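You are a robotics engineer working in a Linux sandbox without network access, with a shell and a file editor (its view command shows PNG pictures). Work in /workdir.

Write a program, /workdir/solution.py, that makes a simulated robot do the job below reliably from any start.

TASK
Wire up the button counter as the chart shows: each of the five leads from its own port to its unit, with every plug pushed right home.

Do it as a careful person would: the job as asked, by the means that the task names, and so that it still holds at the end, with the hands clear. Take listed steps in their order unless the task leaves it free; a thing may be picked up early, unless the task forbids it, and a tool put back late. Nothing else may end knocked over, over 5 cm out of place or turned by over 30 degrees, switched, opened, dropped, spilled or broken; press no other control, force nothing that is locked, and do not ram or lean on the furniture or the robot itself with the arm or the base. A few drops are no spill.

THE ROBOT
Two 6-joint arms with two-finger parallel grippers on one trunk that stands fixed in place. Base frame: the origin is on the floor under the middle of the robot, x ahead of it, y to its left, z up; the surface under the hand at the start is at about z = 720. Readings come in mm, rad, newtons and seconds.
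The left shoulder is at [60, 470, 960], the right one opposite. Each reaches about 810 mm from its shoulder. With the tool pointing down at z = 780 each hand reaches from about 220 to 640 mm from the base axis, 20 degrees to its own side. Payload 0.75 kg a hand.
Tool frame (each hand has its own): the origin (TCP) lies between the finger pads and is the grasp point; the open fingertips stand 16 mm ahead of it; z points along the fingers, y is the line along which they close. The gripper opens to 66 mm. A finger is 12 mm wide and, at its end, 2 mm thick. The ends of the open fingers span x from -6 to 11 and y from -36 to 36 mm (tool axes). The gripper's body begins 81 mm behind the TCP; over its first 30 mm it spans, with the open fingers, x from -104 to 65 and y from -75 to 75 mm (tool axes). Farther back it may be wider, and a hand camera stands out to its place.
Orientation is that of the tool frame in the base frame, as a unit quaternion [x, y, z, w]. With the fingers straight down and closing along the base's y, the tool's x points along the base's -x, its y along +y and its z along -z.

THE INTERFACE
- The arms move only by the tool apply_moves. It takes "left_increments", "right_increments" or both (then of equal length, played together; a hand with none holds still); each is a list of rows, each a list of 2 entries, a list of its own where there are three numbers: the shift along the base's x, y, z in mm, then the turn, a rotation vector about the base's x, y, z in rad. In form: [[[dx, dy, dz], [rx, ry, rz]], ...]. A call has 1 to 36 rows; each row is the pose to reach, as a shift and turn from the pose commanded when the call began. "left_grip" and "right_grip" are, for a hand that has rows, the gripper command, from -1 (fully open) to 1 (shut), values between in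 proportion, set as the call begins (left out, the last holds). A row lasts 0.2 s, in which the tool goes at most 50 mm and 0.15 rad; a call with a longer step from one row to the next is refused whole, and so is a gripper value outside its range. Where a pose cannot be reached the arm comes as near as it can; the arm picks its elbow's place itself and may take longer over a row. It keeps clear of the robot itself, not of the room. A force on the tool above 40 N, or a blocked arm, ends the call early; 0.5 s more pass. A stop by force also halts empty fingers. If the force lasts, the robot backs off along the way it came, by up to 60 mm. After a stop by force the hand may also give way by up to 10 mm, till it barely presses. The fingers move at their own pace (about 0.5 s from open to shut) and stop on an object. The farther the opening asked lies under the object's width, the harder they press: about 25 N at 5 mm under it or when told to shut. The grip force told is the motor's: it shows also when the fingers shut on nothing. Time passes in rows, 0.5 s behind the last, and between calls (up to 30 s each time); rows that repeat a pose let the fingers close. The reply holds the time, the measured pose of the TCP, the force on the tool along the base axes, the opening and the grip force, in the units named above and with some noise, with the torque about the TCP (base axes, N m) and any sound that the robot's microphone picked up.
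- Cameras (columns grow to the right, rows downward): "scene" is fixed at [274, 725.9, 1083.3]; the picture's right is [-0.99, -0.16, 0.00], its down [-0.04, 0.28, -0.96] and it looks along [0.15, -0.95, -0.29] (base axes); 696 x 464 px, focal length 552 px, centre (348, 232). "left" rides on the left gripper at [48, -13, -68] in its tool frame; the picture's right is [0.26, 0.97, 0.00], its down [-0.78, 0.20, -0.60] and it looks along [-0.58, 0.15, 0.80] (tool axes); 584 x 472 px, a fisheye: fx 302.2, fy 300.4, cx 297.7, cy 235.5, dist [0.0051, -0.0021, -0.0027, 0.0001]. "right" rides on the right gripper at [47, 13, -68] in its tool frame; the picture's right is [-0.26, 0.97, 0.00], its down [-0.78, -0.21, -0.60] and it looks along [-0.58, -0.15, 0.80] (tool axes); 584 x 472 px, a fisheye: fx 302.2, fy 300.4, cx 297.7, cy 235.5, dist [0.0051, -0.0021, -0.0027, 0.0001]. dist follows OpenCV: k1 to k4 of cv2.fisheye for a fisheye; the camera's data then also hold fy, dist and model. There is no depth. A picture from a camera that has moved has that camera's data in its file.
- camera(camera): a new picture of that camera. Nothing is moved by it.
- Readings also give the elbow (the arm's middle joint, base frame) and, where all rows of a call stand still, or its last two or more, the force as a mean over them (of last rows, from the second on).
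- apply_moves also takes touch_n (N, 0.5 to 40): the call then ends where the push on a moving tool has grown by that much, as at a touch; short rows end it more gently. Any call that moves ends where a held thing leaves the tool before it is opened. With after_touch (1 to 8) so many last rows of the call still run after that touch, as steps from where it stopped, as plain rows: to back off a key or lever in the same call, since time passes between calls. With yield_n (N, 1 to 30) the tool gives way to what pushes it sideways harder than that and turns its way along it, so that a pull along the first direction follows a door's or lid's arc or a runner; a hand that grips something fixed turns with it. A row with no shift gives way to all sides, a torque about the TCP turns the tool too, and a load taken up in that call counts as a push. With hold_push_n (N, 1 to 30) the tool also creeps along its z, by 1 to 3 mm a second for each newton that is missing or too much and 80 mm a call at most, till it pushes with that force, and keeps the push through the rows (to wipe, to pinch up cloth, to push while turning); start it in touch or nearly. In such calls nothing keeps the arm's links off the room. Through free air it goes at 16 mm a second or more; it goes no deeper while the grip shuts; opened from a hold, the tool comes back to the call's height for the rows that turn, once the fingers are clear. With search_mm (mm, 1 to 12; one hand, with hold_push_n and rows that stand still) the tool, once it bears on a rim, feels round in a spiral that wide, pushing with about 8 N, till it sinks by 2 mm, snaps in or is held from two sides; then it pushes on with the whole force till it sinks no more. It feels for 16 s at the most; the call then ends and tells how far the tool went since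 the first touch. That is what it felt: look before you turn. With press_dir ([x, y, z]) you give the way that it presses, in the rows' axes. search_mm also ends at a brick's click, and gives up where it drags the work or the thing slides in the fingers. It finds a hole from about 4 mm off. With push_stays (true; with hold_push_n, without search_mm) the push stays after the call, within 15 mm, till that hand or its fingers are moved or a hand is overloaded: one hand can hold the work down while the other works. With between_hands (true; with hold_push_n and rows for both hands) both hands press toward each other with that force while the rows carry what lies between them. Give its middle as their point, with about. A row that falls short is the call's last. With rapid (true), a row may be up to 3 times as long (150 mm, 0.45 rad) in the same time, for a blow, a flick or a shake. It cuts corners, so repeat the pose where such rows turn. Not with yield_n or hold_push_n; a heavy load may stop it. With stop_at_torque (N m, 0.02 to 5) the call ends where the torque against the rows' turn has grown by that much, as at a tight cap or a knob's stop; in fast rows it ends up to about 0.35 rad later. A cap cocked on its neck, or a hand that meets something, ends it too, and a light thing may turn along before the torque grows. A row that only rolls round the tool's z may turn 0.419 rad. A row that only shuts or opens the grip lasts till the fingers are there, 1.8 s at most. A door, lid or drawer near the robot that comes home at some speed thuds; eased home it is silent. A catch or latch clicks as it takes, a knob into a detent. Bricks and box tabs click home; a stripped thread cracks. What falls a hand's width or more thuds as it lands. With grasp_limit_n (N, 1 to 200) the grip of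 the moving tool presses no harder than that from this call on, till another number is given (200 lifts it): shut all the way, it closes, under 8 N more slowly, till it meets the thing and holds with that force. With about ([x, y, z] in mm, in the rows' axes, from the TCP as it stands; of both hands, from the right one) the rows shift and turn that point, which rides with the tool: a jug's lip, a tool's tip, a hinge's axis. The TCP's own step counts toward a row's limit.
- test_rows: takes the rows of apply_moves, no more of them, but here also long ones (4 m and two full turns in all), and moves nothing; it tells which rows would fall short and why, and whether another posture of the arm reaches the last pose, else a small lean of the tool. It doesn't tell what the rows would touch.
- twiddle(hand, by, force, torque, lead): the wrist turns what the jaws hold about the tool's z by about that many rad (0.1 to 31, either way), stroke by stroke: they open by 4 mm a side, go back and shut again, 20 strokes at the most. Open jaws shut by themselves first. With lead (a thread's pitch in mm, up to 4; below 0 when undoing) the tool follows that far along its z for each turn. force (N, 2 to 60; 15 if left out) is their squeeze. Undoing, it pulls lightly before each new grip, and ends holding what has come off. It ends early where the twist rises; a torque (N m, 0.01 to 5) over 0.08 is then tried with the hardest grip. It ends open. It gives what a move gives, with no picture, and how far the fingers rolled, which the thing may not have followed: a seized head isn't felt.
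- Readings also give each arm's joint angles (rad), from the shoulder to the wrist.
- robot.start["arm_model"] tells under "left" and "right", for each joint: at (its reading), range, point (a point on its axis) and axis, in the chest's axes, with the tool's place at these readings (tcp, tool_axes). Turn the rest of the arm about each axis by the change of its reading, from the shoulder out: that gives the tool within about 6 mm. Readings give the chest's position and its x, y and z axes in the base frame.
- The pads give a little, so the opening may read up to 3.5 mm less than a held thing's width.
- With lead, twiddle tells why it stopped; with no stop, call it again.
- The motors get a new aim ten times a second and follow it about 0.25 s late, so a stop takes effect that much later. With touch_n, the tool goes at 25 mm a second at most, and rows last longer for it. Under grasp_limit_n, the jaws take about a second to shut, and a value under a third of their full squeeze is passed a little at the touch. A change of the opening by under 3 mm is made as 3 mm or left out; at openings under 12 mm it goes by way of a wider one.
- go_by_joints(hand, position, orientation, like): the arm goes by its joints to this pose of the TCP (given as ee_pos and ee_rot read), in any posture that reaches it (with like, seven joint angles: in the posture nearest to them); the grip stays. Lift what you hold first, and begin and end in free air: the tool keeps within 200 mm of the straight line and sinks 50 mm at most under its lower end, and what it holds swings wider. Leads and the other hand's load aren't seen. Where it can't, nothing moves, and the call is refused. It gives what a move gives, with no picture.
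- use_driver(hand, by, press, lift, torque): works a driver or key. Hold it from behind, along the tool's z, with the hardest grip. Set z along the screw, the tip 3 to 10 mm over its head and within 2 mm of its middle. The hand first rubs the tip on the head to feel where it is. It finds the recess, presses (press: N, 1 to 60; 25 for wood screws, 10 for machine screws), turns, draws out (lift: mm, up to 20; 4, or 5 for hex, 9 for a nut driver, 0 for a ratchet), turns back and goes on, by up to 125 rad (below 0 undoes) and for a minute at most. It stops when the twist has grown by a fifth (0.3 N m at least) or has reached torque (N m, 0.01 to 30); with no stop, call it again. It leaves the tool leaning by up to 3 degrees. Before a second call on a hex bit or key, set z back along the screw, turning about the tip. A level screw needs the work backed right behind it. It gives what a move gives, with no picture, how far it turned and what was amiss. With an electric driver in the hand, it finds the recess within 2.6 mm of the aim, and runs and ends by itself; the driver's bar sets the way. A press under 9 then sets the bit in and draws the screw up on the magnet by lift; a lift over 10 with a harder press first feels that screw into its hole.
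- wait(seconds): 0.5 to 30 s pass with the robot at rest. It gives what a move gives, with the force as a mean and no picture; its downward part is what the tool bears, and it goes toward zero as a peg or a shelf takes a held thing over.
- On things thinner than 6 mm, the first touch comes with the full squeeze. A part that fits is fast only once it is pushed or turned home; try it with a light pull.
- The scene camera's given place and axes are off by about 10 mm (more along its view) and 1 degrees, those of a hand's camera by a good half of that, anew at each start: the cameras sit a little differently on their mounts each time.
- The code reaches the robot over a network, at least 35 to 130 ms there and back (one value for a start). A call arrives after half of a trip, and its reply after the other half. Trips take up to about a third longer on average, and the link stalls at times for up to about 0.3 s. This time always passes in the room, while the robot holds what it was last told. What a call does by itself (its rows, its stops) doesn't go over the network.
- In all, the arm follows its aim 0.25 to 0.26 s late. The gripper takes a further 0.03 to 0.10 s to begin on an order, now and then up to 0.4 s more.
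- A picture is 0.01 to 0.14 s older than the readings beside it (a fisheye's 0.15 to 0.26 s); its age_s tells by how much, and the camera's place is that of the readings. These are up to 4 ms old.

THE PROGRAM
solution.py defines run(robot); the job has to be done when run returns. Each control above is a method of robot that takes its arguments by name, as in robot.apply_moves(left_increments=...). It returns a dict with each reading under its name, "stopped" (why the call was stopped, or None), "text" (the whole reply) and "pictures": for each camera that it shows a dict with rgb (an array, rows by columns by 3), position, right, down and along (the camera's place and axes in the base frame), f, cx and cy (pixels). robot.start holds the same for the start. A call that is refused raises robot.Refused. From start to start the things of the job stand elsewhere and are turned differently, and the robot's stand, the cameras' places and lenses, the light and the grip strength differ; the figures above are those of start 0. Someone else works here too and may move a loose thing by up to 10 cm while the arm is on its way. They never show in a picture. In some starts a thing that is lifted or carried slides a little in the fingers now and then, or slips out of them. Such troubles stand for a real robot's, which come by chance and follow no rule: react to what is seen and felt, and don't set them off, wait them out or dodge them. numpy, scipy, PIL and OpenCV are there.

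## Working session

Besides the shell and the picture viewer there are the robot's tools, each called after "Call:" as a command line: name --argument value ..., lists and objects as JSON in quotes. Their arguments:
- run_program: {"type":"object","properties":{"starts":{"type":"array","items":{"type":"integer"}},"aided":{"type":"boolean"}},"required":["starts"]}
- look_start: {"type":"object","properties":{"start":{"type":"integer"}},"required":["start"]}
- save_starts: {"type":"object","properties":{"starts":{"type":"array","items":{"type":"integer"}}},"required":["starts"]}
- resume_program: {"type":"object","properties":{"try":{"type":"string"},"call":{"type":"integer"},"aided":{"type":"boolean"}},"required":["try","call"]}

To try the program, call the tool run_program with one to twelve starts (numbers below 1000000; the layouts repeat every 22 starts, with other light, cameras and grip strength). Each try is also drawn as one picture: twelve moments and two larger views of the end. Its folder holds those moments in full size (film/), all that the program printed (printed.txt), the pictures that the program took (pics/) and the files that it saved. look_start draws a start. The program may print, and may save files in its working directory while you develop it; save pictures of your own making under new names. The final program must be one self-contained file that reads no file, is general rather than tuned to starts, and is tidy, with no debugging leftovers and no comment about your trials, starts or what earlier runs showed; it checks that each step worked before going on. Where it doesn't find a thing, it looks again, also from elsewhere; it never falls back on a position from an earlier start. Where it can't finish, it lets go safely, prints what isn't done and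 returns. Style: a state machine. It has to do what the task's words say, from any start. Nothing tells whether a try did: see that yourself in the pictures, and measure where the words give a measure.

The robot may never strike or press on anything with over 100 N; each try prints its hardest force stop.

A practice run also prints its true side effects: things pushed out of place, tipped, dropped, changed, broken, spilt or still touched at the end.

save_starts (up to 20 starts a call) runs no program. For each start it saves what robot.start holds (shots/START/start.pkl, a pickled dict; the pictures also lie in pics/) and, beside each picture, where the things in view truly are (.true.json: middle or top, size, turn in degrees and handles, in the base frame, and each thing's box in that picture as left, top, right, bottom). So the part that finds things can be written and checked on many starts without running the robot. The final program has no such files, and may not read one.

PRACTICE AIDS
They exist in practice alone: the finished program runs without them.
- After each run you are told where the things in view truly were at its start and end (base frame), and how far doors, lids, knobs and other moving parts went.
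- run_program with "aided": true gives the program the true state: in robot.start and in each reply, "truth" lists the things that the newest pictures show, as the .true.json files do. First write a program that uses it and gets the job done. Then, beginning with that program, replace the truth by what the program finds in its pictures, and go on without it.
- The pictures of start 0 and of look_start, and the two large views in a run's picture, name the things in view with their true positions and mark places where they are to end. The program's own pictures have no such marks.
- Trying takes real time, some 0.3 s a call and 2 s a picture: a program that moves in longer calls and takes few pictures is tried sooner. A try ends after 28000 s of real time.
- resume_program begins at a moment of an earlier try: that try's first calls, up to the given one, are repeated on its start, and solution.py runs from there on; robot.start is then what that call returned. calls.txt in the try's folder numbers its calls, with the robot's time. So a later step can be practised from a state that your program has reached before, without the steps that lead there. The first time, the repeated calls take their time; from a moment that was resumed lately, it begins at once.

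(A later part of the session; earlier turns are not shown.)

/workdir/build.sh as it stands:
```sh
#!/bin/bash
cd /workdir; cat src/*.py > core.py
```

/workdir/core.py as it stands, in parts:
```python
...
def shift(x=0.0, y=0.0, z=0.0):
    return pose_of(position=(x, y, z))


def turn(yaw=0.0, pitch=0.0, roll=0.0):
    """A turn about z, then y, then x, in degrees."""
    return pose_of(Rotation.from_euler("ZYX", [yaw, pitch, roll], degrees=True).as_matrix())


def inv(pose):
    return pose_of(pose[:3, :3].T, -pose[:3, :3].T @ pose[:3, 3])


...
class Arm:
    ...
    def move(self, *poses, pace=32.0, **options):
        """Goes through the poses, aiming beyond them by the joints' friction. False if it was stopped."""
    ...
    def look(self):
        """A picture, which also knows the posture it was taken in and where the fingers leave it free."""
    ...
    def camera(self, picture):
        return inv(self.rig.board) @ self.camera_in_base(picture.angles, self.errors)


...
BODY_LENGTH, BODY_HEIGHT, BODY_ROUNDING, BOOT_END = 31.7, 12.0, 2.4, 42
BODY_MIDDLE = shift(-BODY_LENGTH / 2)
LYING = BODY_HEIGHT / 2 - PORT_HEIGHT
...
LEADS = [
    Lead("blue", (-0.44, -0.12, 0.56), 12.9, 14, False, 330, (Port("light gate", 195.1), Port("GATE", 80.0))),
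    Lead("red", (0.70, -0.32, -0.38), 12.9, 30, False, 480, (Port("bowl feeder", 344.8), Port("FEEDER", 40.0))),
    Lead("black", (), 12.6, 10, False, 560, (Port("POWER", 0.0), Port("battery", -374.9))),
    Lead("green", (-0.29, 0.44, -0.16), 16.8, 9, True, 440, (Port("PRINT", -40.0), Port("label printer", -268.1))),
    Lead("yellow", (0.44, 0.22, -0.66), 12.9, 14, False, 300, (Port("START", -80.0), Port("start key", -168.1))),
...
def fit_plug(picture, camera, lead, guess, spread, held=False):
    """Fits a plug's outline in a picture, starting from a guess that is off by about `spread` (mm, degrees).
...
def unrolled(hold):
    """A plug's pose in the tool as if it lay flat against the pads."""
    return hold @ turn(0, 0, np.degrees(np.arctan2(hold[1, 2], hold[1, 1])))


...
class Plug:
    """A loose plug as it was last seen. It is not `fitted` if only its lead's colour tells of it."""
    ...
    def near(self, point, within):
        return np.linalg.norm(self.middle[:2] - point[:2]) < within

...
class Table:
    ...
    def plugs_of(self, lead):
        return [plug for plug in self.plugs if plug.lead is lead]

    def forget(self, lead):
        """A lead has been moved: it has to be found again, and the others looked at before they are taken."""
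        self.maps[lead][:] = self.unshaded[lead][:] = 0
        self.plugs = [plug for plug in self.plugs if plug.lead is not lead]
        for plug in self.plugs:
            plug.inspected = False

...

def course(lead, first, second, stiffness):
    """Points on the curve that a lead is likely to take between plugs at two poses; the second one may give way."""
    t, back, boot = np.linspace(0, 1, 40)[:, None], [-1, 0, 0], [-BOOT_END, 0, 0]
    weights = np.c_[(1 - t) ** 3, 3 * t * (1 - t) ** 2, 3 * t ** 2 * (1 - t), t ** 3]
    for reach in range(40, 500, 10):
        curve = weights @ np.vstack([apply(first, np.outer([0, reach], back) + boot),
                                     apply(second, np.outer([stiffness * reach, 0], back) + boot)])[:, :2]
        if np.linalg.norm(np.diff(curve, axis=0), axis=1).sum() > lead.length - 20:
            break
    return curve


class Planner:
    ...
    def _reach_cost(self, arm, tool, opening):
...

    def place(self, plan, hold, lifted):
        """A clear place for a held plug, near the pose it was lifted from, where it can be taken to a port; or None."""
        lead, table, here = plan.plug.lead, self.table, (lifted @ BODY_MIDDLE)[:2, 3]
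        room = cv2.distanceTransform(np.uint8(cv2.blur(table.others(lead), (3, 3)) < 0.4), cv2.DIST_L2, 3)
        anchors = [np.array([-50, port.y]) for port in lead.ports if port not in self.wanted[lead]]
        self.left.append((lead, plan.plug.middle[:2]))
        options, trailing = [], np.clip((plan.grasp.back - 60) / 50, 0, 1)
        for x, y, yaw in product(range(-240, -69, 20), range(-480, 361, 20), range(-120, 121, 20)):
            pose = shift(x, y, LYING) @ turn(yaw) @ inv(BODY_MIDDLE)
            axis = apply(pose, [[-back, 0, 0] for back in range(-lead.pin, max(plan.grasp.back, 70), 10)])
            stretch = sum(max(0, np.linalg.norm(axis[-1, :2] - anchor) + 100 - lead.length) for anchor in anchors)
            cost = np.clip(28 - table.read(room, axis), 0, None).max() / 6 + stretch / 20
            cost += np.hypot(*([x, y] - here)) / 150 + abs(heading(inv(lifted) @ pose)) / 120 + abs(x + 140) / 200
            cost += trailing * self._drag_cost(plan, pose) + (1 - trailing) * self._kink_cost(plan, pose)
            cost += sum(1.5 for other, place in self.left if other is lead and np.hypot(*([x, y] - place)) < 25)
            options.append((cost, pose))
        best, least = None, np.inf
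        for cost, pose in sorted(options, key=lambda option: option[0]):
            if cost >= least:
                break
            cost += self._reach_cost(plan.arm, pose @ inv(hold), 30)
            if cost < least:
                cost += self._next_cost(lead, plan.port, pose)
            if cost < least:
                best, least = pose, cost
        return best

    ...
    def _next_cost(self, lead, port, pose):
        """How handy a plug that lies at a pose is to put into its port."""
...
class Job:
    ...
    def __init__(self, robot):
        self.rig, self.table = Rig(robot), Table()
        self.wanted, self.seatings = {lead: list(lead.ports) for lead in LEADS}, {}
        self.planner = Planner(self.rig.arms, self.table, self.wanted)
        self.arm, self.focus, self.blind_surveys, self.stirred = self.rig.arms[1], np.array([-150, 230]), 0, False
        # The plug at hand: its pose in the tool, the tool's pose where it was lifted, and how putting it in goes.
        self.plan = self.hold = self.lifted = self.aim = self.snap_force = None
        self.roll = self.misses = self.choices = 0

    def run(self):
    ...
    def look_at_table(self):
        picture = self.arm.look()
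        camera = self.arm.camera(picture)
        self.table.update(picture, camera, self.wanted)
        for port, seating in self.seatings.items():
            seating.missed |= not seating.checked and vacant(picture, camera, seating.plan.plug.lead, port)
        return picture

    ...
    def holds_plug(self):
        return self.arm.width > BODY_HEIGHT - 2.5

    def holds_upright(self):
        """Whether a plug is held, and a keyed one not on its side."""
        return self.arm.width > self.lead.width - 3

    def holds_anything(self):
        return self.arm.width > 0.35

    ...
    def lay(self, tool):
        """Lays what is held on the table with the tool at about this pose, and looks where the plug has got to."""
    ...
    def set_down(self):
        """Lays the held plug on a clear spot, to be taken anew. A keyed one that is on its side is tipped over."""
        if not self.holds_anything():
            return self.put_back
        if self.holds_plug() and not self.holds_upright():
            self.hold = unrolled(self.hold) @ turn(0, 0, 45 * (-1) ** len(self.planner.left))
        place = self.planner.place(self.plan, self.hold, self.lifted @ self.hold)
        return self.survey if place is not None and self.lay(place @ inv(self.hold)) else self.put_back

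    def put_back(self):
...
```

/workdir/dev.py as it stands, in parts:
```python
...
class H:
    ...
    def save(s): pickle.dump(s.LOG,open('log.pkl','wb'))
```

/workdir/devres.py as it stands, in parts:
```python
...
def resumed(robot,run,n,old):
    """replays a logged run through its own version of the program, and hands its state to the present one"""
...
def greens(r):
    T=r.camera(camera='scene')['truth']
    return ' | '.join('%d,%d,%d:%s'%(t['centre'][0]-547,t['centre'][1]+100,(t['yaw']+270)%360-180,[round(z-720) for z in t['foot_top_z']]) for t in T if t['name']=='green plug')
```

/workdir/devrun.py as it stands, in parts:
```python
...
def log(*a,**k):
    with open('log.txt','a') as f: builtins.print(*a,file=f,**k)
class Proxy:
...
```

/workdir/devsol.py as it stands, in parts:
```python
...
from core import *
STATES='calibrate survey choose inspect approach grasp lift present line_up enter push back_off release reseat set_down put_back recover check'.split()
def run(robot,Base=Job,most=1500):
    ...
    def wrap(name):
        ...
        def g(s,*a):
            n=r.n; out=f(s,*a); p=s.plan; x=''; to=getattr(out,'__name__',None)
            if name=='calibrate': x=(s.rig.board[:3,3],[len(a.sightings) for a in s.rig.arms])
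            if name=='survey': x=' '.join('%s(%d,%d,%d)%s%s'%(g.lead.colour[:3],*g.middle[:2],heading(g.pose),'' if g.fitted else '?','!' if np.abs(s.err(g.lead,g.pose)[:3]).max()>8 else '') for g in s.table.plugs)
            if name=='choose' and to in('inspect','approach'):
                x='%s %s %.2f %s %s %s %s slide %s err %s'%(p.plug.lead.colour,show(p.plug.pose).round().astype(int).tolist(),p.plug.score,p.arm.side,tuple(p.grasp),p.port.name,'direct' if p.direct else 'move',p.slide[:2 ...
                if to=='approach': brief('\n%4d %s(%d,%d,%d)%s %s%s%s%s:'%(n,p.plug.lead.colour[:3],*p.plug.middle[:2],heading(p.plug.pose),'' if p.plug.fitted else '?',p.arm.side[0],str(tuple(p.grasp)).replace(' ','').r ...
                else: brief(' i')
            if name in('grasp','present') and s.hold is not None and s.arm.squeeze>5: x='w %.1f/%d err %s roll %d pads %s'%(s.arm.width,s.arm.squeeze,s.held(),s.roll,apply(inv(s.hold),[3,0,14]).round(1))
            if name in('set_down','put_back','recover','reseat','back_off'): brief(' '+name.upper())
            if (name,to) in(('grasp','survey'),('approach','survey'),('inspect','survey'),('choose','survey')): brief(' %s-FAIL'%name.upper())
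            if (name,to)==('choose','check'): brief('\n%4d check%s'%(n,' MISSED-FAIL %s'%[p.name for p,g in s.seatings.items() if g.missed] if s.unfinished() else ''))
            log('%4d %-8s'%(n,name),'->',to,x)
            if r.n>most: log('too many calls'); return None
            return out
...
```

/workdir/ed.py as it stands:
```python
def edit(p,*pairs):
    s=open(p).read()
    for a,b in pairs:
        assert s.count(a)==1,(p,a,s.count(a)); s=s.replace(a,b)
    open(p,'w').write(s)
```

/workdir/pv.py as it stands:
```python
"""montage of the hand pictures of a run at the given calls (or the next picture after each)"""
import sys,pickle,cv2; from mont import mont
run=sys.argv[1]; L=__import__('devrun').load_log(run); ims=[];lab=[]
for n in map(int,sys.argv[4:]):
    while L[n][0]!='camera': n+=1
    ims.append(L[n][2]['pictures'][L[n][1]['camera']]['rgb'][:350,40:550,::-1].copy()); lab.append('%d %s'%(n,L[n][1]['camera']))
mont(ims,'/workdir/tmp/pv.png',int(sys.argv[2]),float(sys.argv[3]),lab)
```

```bash
cd /workdir && python - <<'E'
from ed import edit
edit('src/e_plan.py',
('''def course(lead''','''def turning(lead, lying, way):
    """The tool's poses for laying a plug that stands on its side flat, in the direction `way` (1 or -1).

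    The hand can't tilt that far near the table. So it takes the round boot while it is tilted the other way.
    """
    boot = lying @ shift(-39, 0, (lead.width - BODY_HEIGHT) / 2)
    return [shift(z=rise) @ boot @ turn(0, 0, way * roll) @ turn(0, 176) @ shift(z=-13)
            for rise, roll in ((0, -22), (6, -22), (6, 15), (6, 50), (-2, 50))]


def course(lead'''),
('''    def place(self, plan, hold, lifted):
        """A clear place for a held plug, near the pose it was lifted from, where it can be taken to a port; or None."""
''','''    def turning_cost(self, arm, lead, lying, way):
        tools = turning(lead, lying, way)
        return self._reach_cost(arm, tools[0], 16) + self._reach_cost(arm, tools[-2], 16)

    def place(self, plan, hold, lifted, way=0):
        """A clear place for a held plug, near the pose it was lifted from; or None.

        There it can be taken to its port, and first be turned over if a `way` is given.
        """
'''),
('''            if cost < least:
                cost += self._next_cost(lead, plan.port, pose)
''','''            if cost < least and way:
                cost += min(6, 2 * self.turning_cost(plan.arm, lead, pose, way))
            if cost < least:
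                cost += self._next_cost(lead, plan.port, pose)
'''))
edit('src/f_job.py',
('''        """Lays the held plug on a clear spot, to be taken anew. A keyed one that is on its side is tipped over."""
        if not self.holds_anything():
            return self.put_back
        if self.holds_plug() and not self.holds_upright():
            self.hold = unrolled(self.hold) @ turn(0, 0, 45 * (-1) ** len(self.planner.left))
        place = self.planner.place(self.plan, self.hold, self.lifted @ self.hold)
        return self.survey if place is not None and self.lay(place @ inv(self.hold)) else self.put_back
''','''        """Lays the held plug on a clear spot, to be taken anew."""
        if not self.holds_anything():
            return self.put_back
        way = self.way * (self.holds_plug() and not self.holds_upright())
        place = self.planner.place(self.plan, self.hold, self.lifted @ self.hold, way)
        if place is None or not self.lay(place @ inv(self.hold)):
            return self.put_back
        return self.turn_over if way else self.survey

    def turn_over(self):
        """Lays a keyed plug that stands on its side flat. If its cable's twist undoes that, the other way is next."""
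        arm, lead = self.arm, self.lead
        options = [(self.planner.turning_cost(arm, lead, plug.lying, way) + 2 * (way != self.way), plug, way)
                   for plug in self.table.plugs_of(lead) if plug.near(self.focus, 40) for way in (1, -1)]
        cost, plug, way = min(options, key=lambda option: option[0], default=(np.inf, None, 0))
        if cost == np.inf:
            return self.survey
        arm.move(*[turning(lead, plug.lying, way)[0] @ shift(z=-height) for height in (90, 45)], opening=40)
        picture = arm.look()
        pose, share = fit_plug(picture, arm.camera(picture), lead.on_side, plug.pose, [2, 2, 1.5, 6, 3, 4])
        if share > 0.5:
            take, *rest, last = turning(lead, shift(z=LYING - (pose @ BODY_MIDDLE)[2, 3]) @ pose, way)
            for height in (22, 10, 0):
                arm.move(take @ shift(z=-height), opening=16)
            if arm.grip(0) and self.holds_anything() and not self.holds_plug() and arm.move(*rest, pace=20):
                self.way = -way
                arm.move(last)
            arm.grip(arm.width + 8)
        arm.move(arm.pose @ shift(z=-90))
        self.table.forget(lead)
        return self.survey
'''),
("        self.roll = self.misses = self.choices = 0\n","        self.roll, self.misses, self.choices, self.way = 0, 0, 0, 1\n"),
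)
edit('src/f_job.py',("turning(lead, shift(z=LYING - (pose @ BODY_MIDDLE)[2, 3]) @ pose, way)","turning(lead, Plug(lead, shift(z=-2) @ pose).lying, way)"))
edit('devsol.py',("set_down put_back recover check'.split()","set_down turn_over put_back recover check'.split()"),("if name in('set_down','put_back'","if name in('set_down','turn_over','put_back'"))
E
./build.sh; awk 'length>120' core.py
cat > solution.py <<'E'
import sys; sys.path.insert(0,'/workdir')
from devres import *
def run(robot):
    r=Proxy(robot); j,_=resumed(r,'036_start271',205,'core_036'); j.way=1; a=j.arm
    grip0,move0=a.grip,a.move
    def grip(o): ok=grip0(o); log('   grip',round(o),a.width,a.force,greens(r)); return ok
    a.grip=grip
    state=j.set_down; turns=0
    while r.n<230:
        n=r.n; name=state.__name__; state=state(); log(n,name,'->',state.__name__,greens(r) if name in('turn_over','set_down') else j.plan.plug.lead.colour if name=='grasp' else '')
        if name=='turn_over': turns+=1
        if name=='release' and not j.wanted[LEADS[3]]: break
    r.save()
E
```

```text
(no output)
```

Call:
resume_program --try "036_start271" --call 205 --aided true

```text
start 271: the program ran to its end; ended at 664 s after 231 calls; force stops 0; side effects: none; picture: runs/038_start271/film.png
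truly, at the start (base frame, mm): blue lead middle [447.0, 65.0, 722.0]; blue plug middle [451.0, 251.0, 726.0], turned -1.0 degrees; blue plug middle [443.0, -121.0, 726.0], turned 178.0 degrees; red lead middle [423.0, -22.0, 723.0]; red plug middle [416.0, 251.0, 726.0], turned 3.0 degrees; red plug middle [408.0, -295.0, 726.0], turned 177.0 degrees; black lead middle [427.0, -228.0, 722.0]; black plug middle [398.0, 73.0, 726.0], turned 5.0 degrees; black plug middle [444.0, -530.0, 726.0], turned -176.0 degrees; green lead middle [465.0, -183.0, 723.0]; green plug middle [507.0, 56.0, 726.0], turned -7.0 degrees; green plug middle [423.0, -422.0, 726.0], turned 166.0 degrees; yellow lead middle [501.0, -230.0, 723.0]; yellow plug middle [475.0, -56.0, 727.0], turned 14.0 degrees; yellow plug middle [516.0, -405.0, 726.0], turned -174.0 degrees; new sieve middle [387.0, 390.0, 733.0], turned -90.0 degrees
truly, at the end (base frame, mm): blue lead middle [433.0, 8.0, 737.0]; blue plug middle [533.0, 95.0, 766.0], turned -90.0 degrees; blue plug middle [450.0, -160.0, 726.0], turned -173.0 degrees; red lead middle [419.0, -24.0, 724.0]; red plug middle [416.0, 250.0, 726.0], turned 4.0 degrees; red plug middle [408.0, -297.0, 726.0], turned 174.0 degrees; black lead middle [426.0, -228.0, 722.0]; black plug middle [398.0, 74.0, 726.0], turned 8.0 degrees; black plug middle [447.0, -530.0, 726.0], turned -176.0 degrees; green lead middle [302.0, -221.0, 722.0]; green plug middle [369.0, -154.0, 728.0], turned -73.0 degrees; green plug middle [467.0, -204.0, 729.0], turned -148.0 degrees; yellow lead middle [439.0, -220.0, 743.0]; yellow plug middle [533.0, -180.0, 766.0], turned -90.0 degrees; yellow plug middle [533.0, -268.0, 766.0], turned -90.0 degrees; new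 sieve middle [387.0, 390.0, 733.0], turned -90.0 degrees
```

```bash
cd /workdir && grep -v "choose\|inspect\|survey ->\|approach ->\|line_up\|enter\|push" $(ls -d runs/* | tail -1)/log.txt | cut -c1-140
```

```text
   grip 27 26.9 [-2.2 -4.6  3.3] -180,-41,25:[0, 17] | -132,-415,-45:[0, 17]
0 set_down -> turn_over -180,-41,25:[0, 17]
   grip 0 5.3 [-3.5 -2.7  6. ] -179,-40,-54:[0, 18] | -132,-415,-47:[0, 17]
   grip 13 12.2 [-5.6 -4.  12.6] -178,-37,36:[0, 21] | -132,-415,-48:[0, 17]
8 turn_over -> survey -181,-34,29:[0, 17] | -132,-415,-37:[0, 17]
   grip 0 10.8 [-0.6 -1.3  7.8] -180,-35,30:[0, 17] | -132,-415,-36:[0, 17]
32 grasp -> lift green
38 lift -> set_down 
   grip 27 26.9 [0.6 1.4 2. ] -182,-58,15:[0, 17] | -132,-415,-37:[0, 17]
42 set_down -> turn_over -182,-58,15:[0, 17] | -132,-415,-37:[0, 17]
   grip 0 5.5 [-2.3 -5.   6.8] -181,-57,-75:[0, 17] | -132,-415,-38:[0, 17]
   grip 14 12.0 [-5.2 -5.3 13.1] -179,-57,16:[0, 17] | -132,-414,-26:[0, 17]
50 turn_over -> survey -179,-57,16:[0, 17]
   grip 0 10.8 [-4.1 -0.7 18.9] -179,-57,17:[0, 17] | -134,-416,137:[0, 17]
84 grasp -> lift green
90 lift -> set_down 
   grip 27 27.1 [ -8.9 -11.   28.1] -179,-50,-25:[0, 17] | -177,-62,-168:[9, 38]
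94 set_down -> turn_over -180,-50,36:[0, 17] | -158,-75,-119:[0, 17]
   grip 0 4.8 [-2.7  3.3  8.9] -179,-51,-75:[0, 18] | -158,-75,-119:[0, 17]
   grip 13 11.5 [-6.1 -7.7 17.7] -179,-46,-79:[0, 17] | -157,-79,-122:[0, 17]
102 turn_over -> survey -179,-46,39:[0, 17] | -157,-79,-122:[0, 17]
   grip 0 10.8 [-3.5 -3.5  4.8] -179,-46,39:[0, 17] | -154,-81,57:[0, 17]
134 grasp -> lift green
140 lift -> set_down 
   grip 27 26.9 [-4.8 -2.9  3.7] -179,-45,19:[0, 17] | -83,-103,-53:[0, 18]
144 set_down -> turn_over -179,-45,20:[0, 17] | -83,-104,-52:[0, 17]
   grip 0 5.3 [-4.8 -3.5  5.1] -179,-45,18:[0, 17] | -82,-102,129:[0, 18]
   grip 13 12.4 [-4.  -1.3 11.7] -178,-54,17:[0, 17] | -80,-104,-57:[0, 17]
152 turn_over -> survey -178,-54,17:[0, 17] | -80,-104,-58:[0, 17]
187 grasp -> lift blue
192 lift -> present 
211 release -> survey 
```

```bash
cd /workdir && cat > solution.py <<'E'
import sys; sys.path.insert(0,'/workdir')
from devres import *
def run(robot):
    r=Proxy(robot); j,_=resumed(r,'036_start271',205,'core_036'); j.way=1; a=j.arm; lead=j.lead
    j.set_down()
    for way in (1,-1):
        plug=min(j.table.plugs_of(lead),key=lambda p:np.linalg.norm(p.middle[:2]-j.focus))
        a.move(*[turning(lead,plug.lying,way)[0]@shift(z=-h) for h in (90,45)],opening=40)
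        pic=a.look(); pose,share=fit_plug(pic,a.camera(pic),lead.on_side,plug.pose,[2,2,1.5,6,3,4])
        T=turning(lead,Plug(lead,shift(z=-2)@pose).lying,way)
        for h in (22,10,0): a.move(T[0]@shift(z=-h),opening=16)
        a.grip(0); log(way,'shut',a.width,greens(r)); a.look(); log(r.n)
        for t in T[1:]:
            a.move(t); log('  ',(a.pose[:3,3]-t[:3,3]).round(1),a.width,greens(r))
        a.look(); log(r.n)
        a.grip(a.width+3.5); log('open',a.width,greens(r)); a.look(); log(r.n)
        a.grip(16); log('open',a.width,greens(r))
        a.move(a.pose@shift(z=-90),opening=50); j.table.forget(lead); j.look_at_table(); log('away',greens(r))
    r.save()
E
```

```text
(no output)
```

Call:
resume_program --try "036_start271" --call 205 --aided true

```text
start 271: the program ran to its end; ended at 374 s after 56 calls; force stops 0; side effects: none; picture: runs/039_start271/film.png
truly, at the start (base frame, mm): blue lead middle [447.0, 65.0, 722.0]; blue plug middle [451.0, 251.0, 726.0], turned -1.0 degrees; blue plug middle [443.0, -121.0, 726.0], turned 178.0 degrees; red lead middle [423.0, -22.0, 723.0]; red plug middle [416.0, 251.0, 726.0], turned 3.0 degrees; red plug middle [408.0, -295.0, 726.0], turned 177.0 degrees; black lead middle [427.0, -228.0, 722.0]; black plug middle [398.0, 73.0, 726.0], turned 5.0 degrees; black plug middle [444.0, -530.0, 726.0], turned -176.0 degrees; green lead middle [465.0, -183.0, 723.0]; green plug middle [507.0, 56.0, 726.0], turned -7.0 degrees; green plug middle [423.0, -422.0, 726.0], turned 166.0 degrees; yellow lead middle [501.0, -230.0, 723.0]; yellow plug middle [475.0, -56.0, 727.0], turned 14.0 degrees; yellow plug middle [516.0, -405.0, 726.0], turned -174.0 degrees;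 new sieve middle [387.0, 390.0, 733.0], turned -90.0 degrees
truly, at the end (base frame, mm): blue lead middle [447.0, 65.0, 722.0]; blue plug middle [451.0, 251.0, 726.0], turned -1.0 degrees; blue plug middle [439.0, -121.0, 726.0], turned 176.0 degrees; red lead middle [423.0, -22.0, 724.0]; red plug middle [416.0, 252.0, 726.0], turned 3.0 degrees; red plug middle [410.0, -295.0, 726.0], turned 179.0 degrees; black lead middle [427.0, -228.0, 722.0]; black plug middle [398.0, 73.0, 726.0], turned 7.0 degrees; black plug middle [447.0, -530.0, 726.0], turned -176.0 degrees; green lead middle [318.0, -317.0, 728.0]; green plug middle [383.0, -149.0, 728.0], turned -72.0 degrees; green plug middle [415.0, -515.0, 728.0], turned -125.0 degrees; yellow lead middle [439.0, -224.0, 745.0]; yellow plug middle [533.0, -180.0, 766.0], turned -90.0 degrees; yellow plug middle [533.0, -268.0, 766.0], turned -90.0 degrees; new sieve middle [387.0, 390.0, 733.0], turned -90.0 degrees
```

```bash
cd /workdir && R=$(ls runs | tail -1); cut -c1-110 runs/$R/log.txt; python pv.py $R 3 0.8 $(grep -E '^[0-9]+$' runs/$R/log.txt | tr '\n' ' ')
```

```text
1 shut 5.3 -179,-40,-51:[0, 18] | -132,-415,-48:[0, 17]
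14
   [ 1.4 -2.2 -2.1] 5.3 -178,-43,-31:[2, 20]
   [-0.3 -0.8  0.4] 5.3 -178,-44,33:[3, 26] | -132,-415,-56:[0, 17]
   [ 0.  -0.6 -0.3] 5.3 -177,-45,35:[4, 21] | -132,-415,-59:[0, 17]
   [1.6 1.  3.7] 5.3 -175,-43,35:[0, 18] | -132,-415,-58:[0, 17]
23
open 8.3 -175,-43,34:[0, 21] | -132,-415,-53:[0, 17]
26
open 14.5 -180,-36,26:[0, 17] | -132,-415,-37:[0, 17]
away -180,-36,26:[0, 17] | -132,-415,-37:[0, 17]
-1 shut 6.0 -180,-35,-48:[0, 18] | -132,-415,-39:[0, 17]
39
   [-0.5  1.2 -2.1] 6.0 -182,-35,-110:[2, 19] | -132,-415,-33:[0, 17]
   [-0.2  1.3  0.7] 6.0 -183,-34,-138:[2, 26]
   [-0.8  0.3  0.9] 6.0 -184,-34,-140:[5, 23] | -132,-415,92:[0, 17]
   [1.6 1.2 3.7] 6.0 -182,-33,-140:[-1, 18] | -132,-415,82:[0, 17]
48
open 8.7 -164,-49,18:[0, 17] | -132,-415,-35:[0, 17]
51
open 14.3 -164,-49,18:[0, 17] | -132,-415,-35:[0, 17]
away -164,-49,18:[0, 17] | -132,-415,-35:[0, 17]
```

View /workdir/tmp/pv.png

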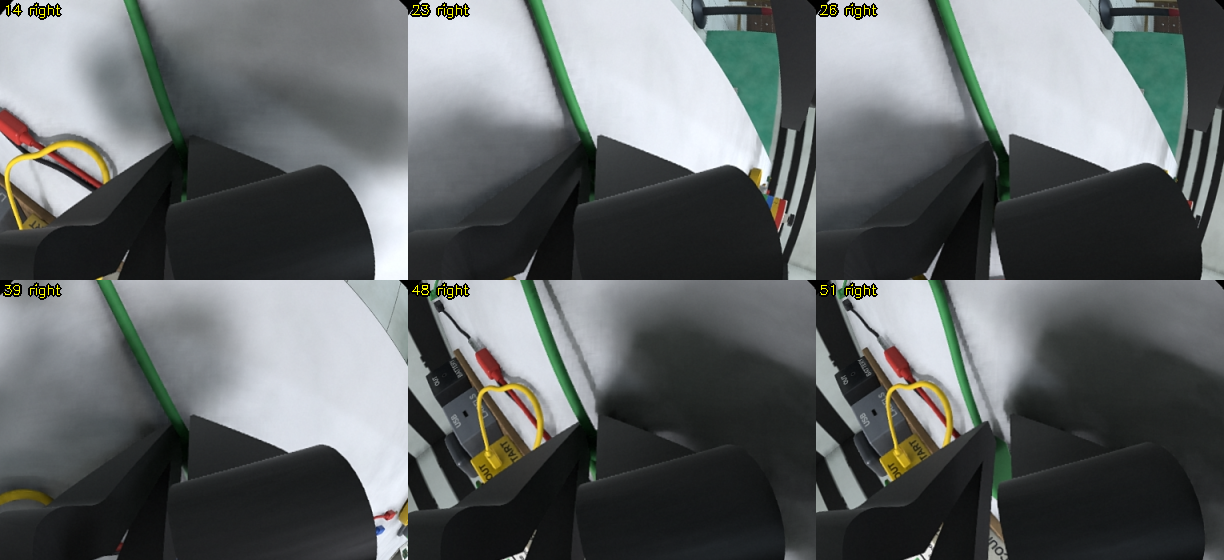

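```bash
cd /workdir && ls && wc -l src/*.py core.py && ls cores && ls runs | tail -20 && cat build.sh && cat solution.py | head -80
```

```text
__pycache__
aimstat.py
aimstat2.py
ba.py
boxes.py
brief.py
build.sh
core.py
cores
cut_log.py
dat.py
dataset.py
dev.py
devres.py
devrun.py
devsol.py
ed.py
exp.py
ffit.py
ffit2.py
font.py
fr.py
fr2.py
gapstat.py
geo.py
gstat.py
kfit.py
kin.py
lagfit.py
lay.py
leant.py
mkcal.py
mkheld.py
mont.py
ortho.py
ortho2.py
ortho3.py
ov.py
pfit.py
pics
pv.py
reach.py
reg.py
rs.py
runs
seg.sh
sfm.py
shots
solution.py
src
start0
state.py
stiff.py
t1.py
tcal.py
tcal2.py
tempty.py
tends.py
tfind.py
theight.py
theld.py
theld2.py
theld3.py
theld4.py
thold.py
tlag.py
tmap.py
tmp
toff.py
tplan.py
tr.py
troll.py
tseat.py
tside.py
vheld.py
   128 src/a_geometry.py
   165 src/b_board.py
   322 src/c_arm.py
   374 src/d_plugs.py
   297 src/e_plan.py
   461 src/f_job.py
  1747 core.py
  3494 total
__pycache__
core_023.py
core_024.py
core_025.py
core_026.py
core_027.py
core_029.py
core_030.py
core_031.py
core_032.py
core_033.py
core_036.py
core_heights.py
032_start227
032_start228
032_start229
032_start230
033_start221
033_start225
033_start227
034_start227
035_start227
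036_start243
036_start247
036_start249
036_start252
036_start254
036_start260
036_start271
036_start293
037_start271
038_start271
039_start271
#!/bin/bash
cd /workdir; cat src/*.py > core.py
import sys; sys.path.insert(0,'/workdir')
from devres import *
def run(robot):
    r=Proxy(robot); j,_=resumed(r,'036_start271',205,'core_036'); j.way=1; a=j.arm; lead=j.lead
    j.set_down()
    for way in (1,-1):
        plug=min(j.table.plugs_of(lead),key=lambda p:np.linalg.norm(p.middle[:2]-j.focus))
        a.move(*[turning(lead,plug.lying,way)[0]@shift(z=-h) for h in (90,45)],opening=40)
        pic=a.look(); pose,share=fit_plug(pic,a.camera(pic),lead.on_side,plug.pose,[2,2,1.5,6,3,4])
        T=turning(lead,Plug(lead,shift(z=-2)@pose).lying,way)
        for h in (22,10,0): a.move(T[0]@shift(z=-h),opening=16)
        a.grip(0); log(way,'shut',a.width,greens(r)); a.look(); log(r.n)
        for t in T[1:]:
            a.move(t); log('  ',(a.pose[:3,3]-t[:3,3]).round(1),a.width,greens(r))
        a.look(); log(r.n)
        a.grip(a.width+3.5); log('open',a.width,greens(r)); a.look(); log(r.n)
        a.grip(16); log('open',a.width,greens(r))
        a.move(a.pose@shift(z=-90),opening=50); j.table.forget(lead); j.look_at_table(); log('away',greens(r))
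    r.save()
```

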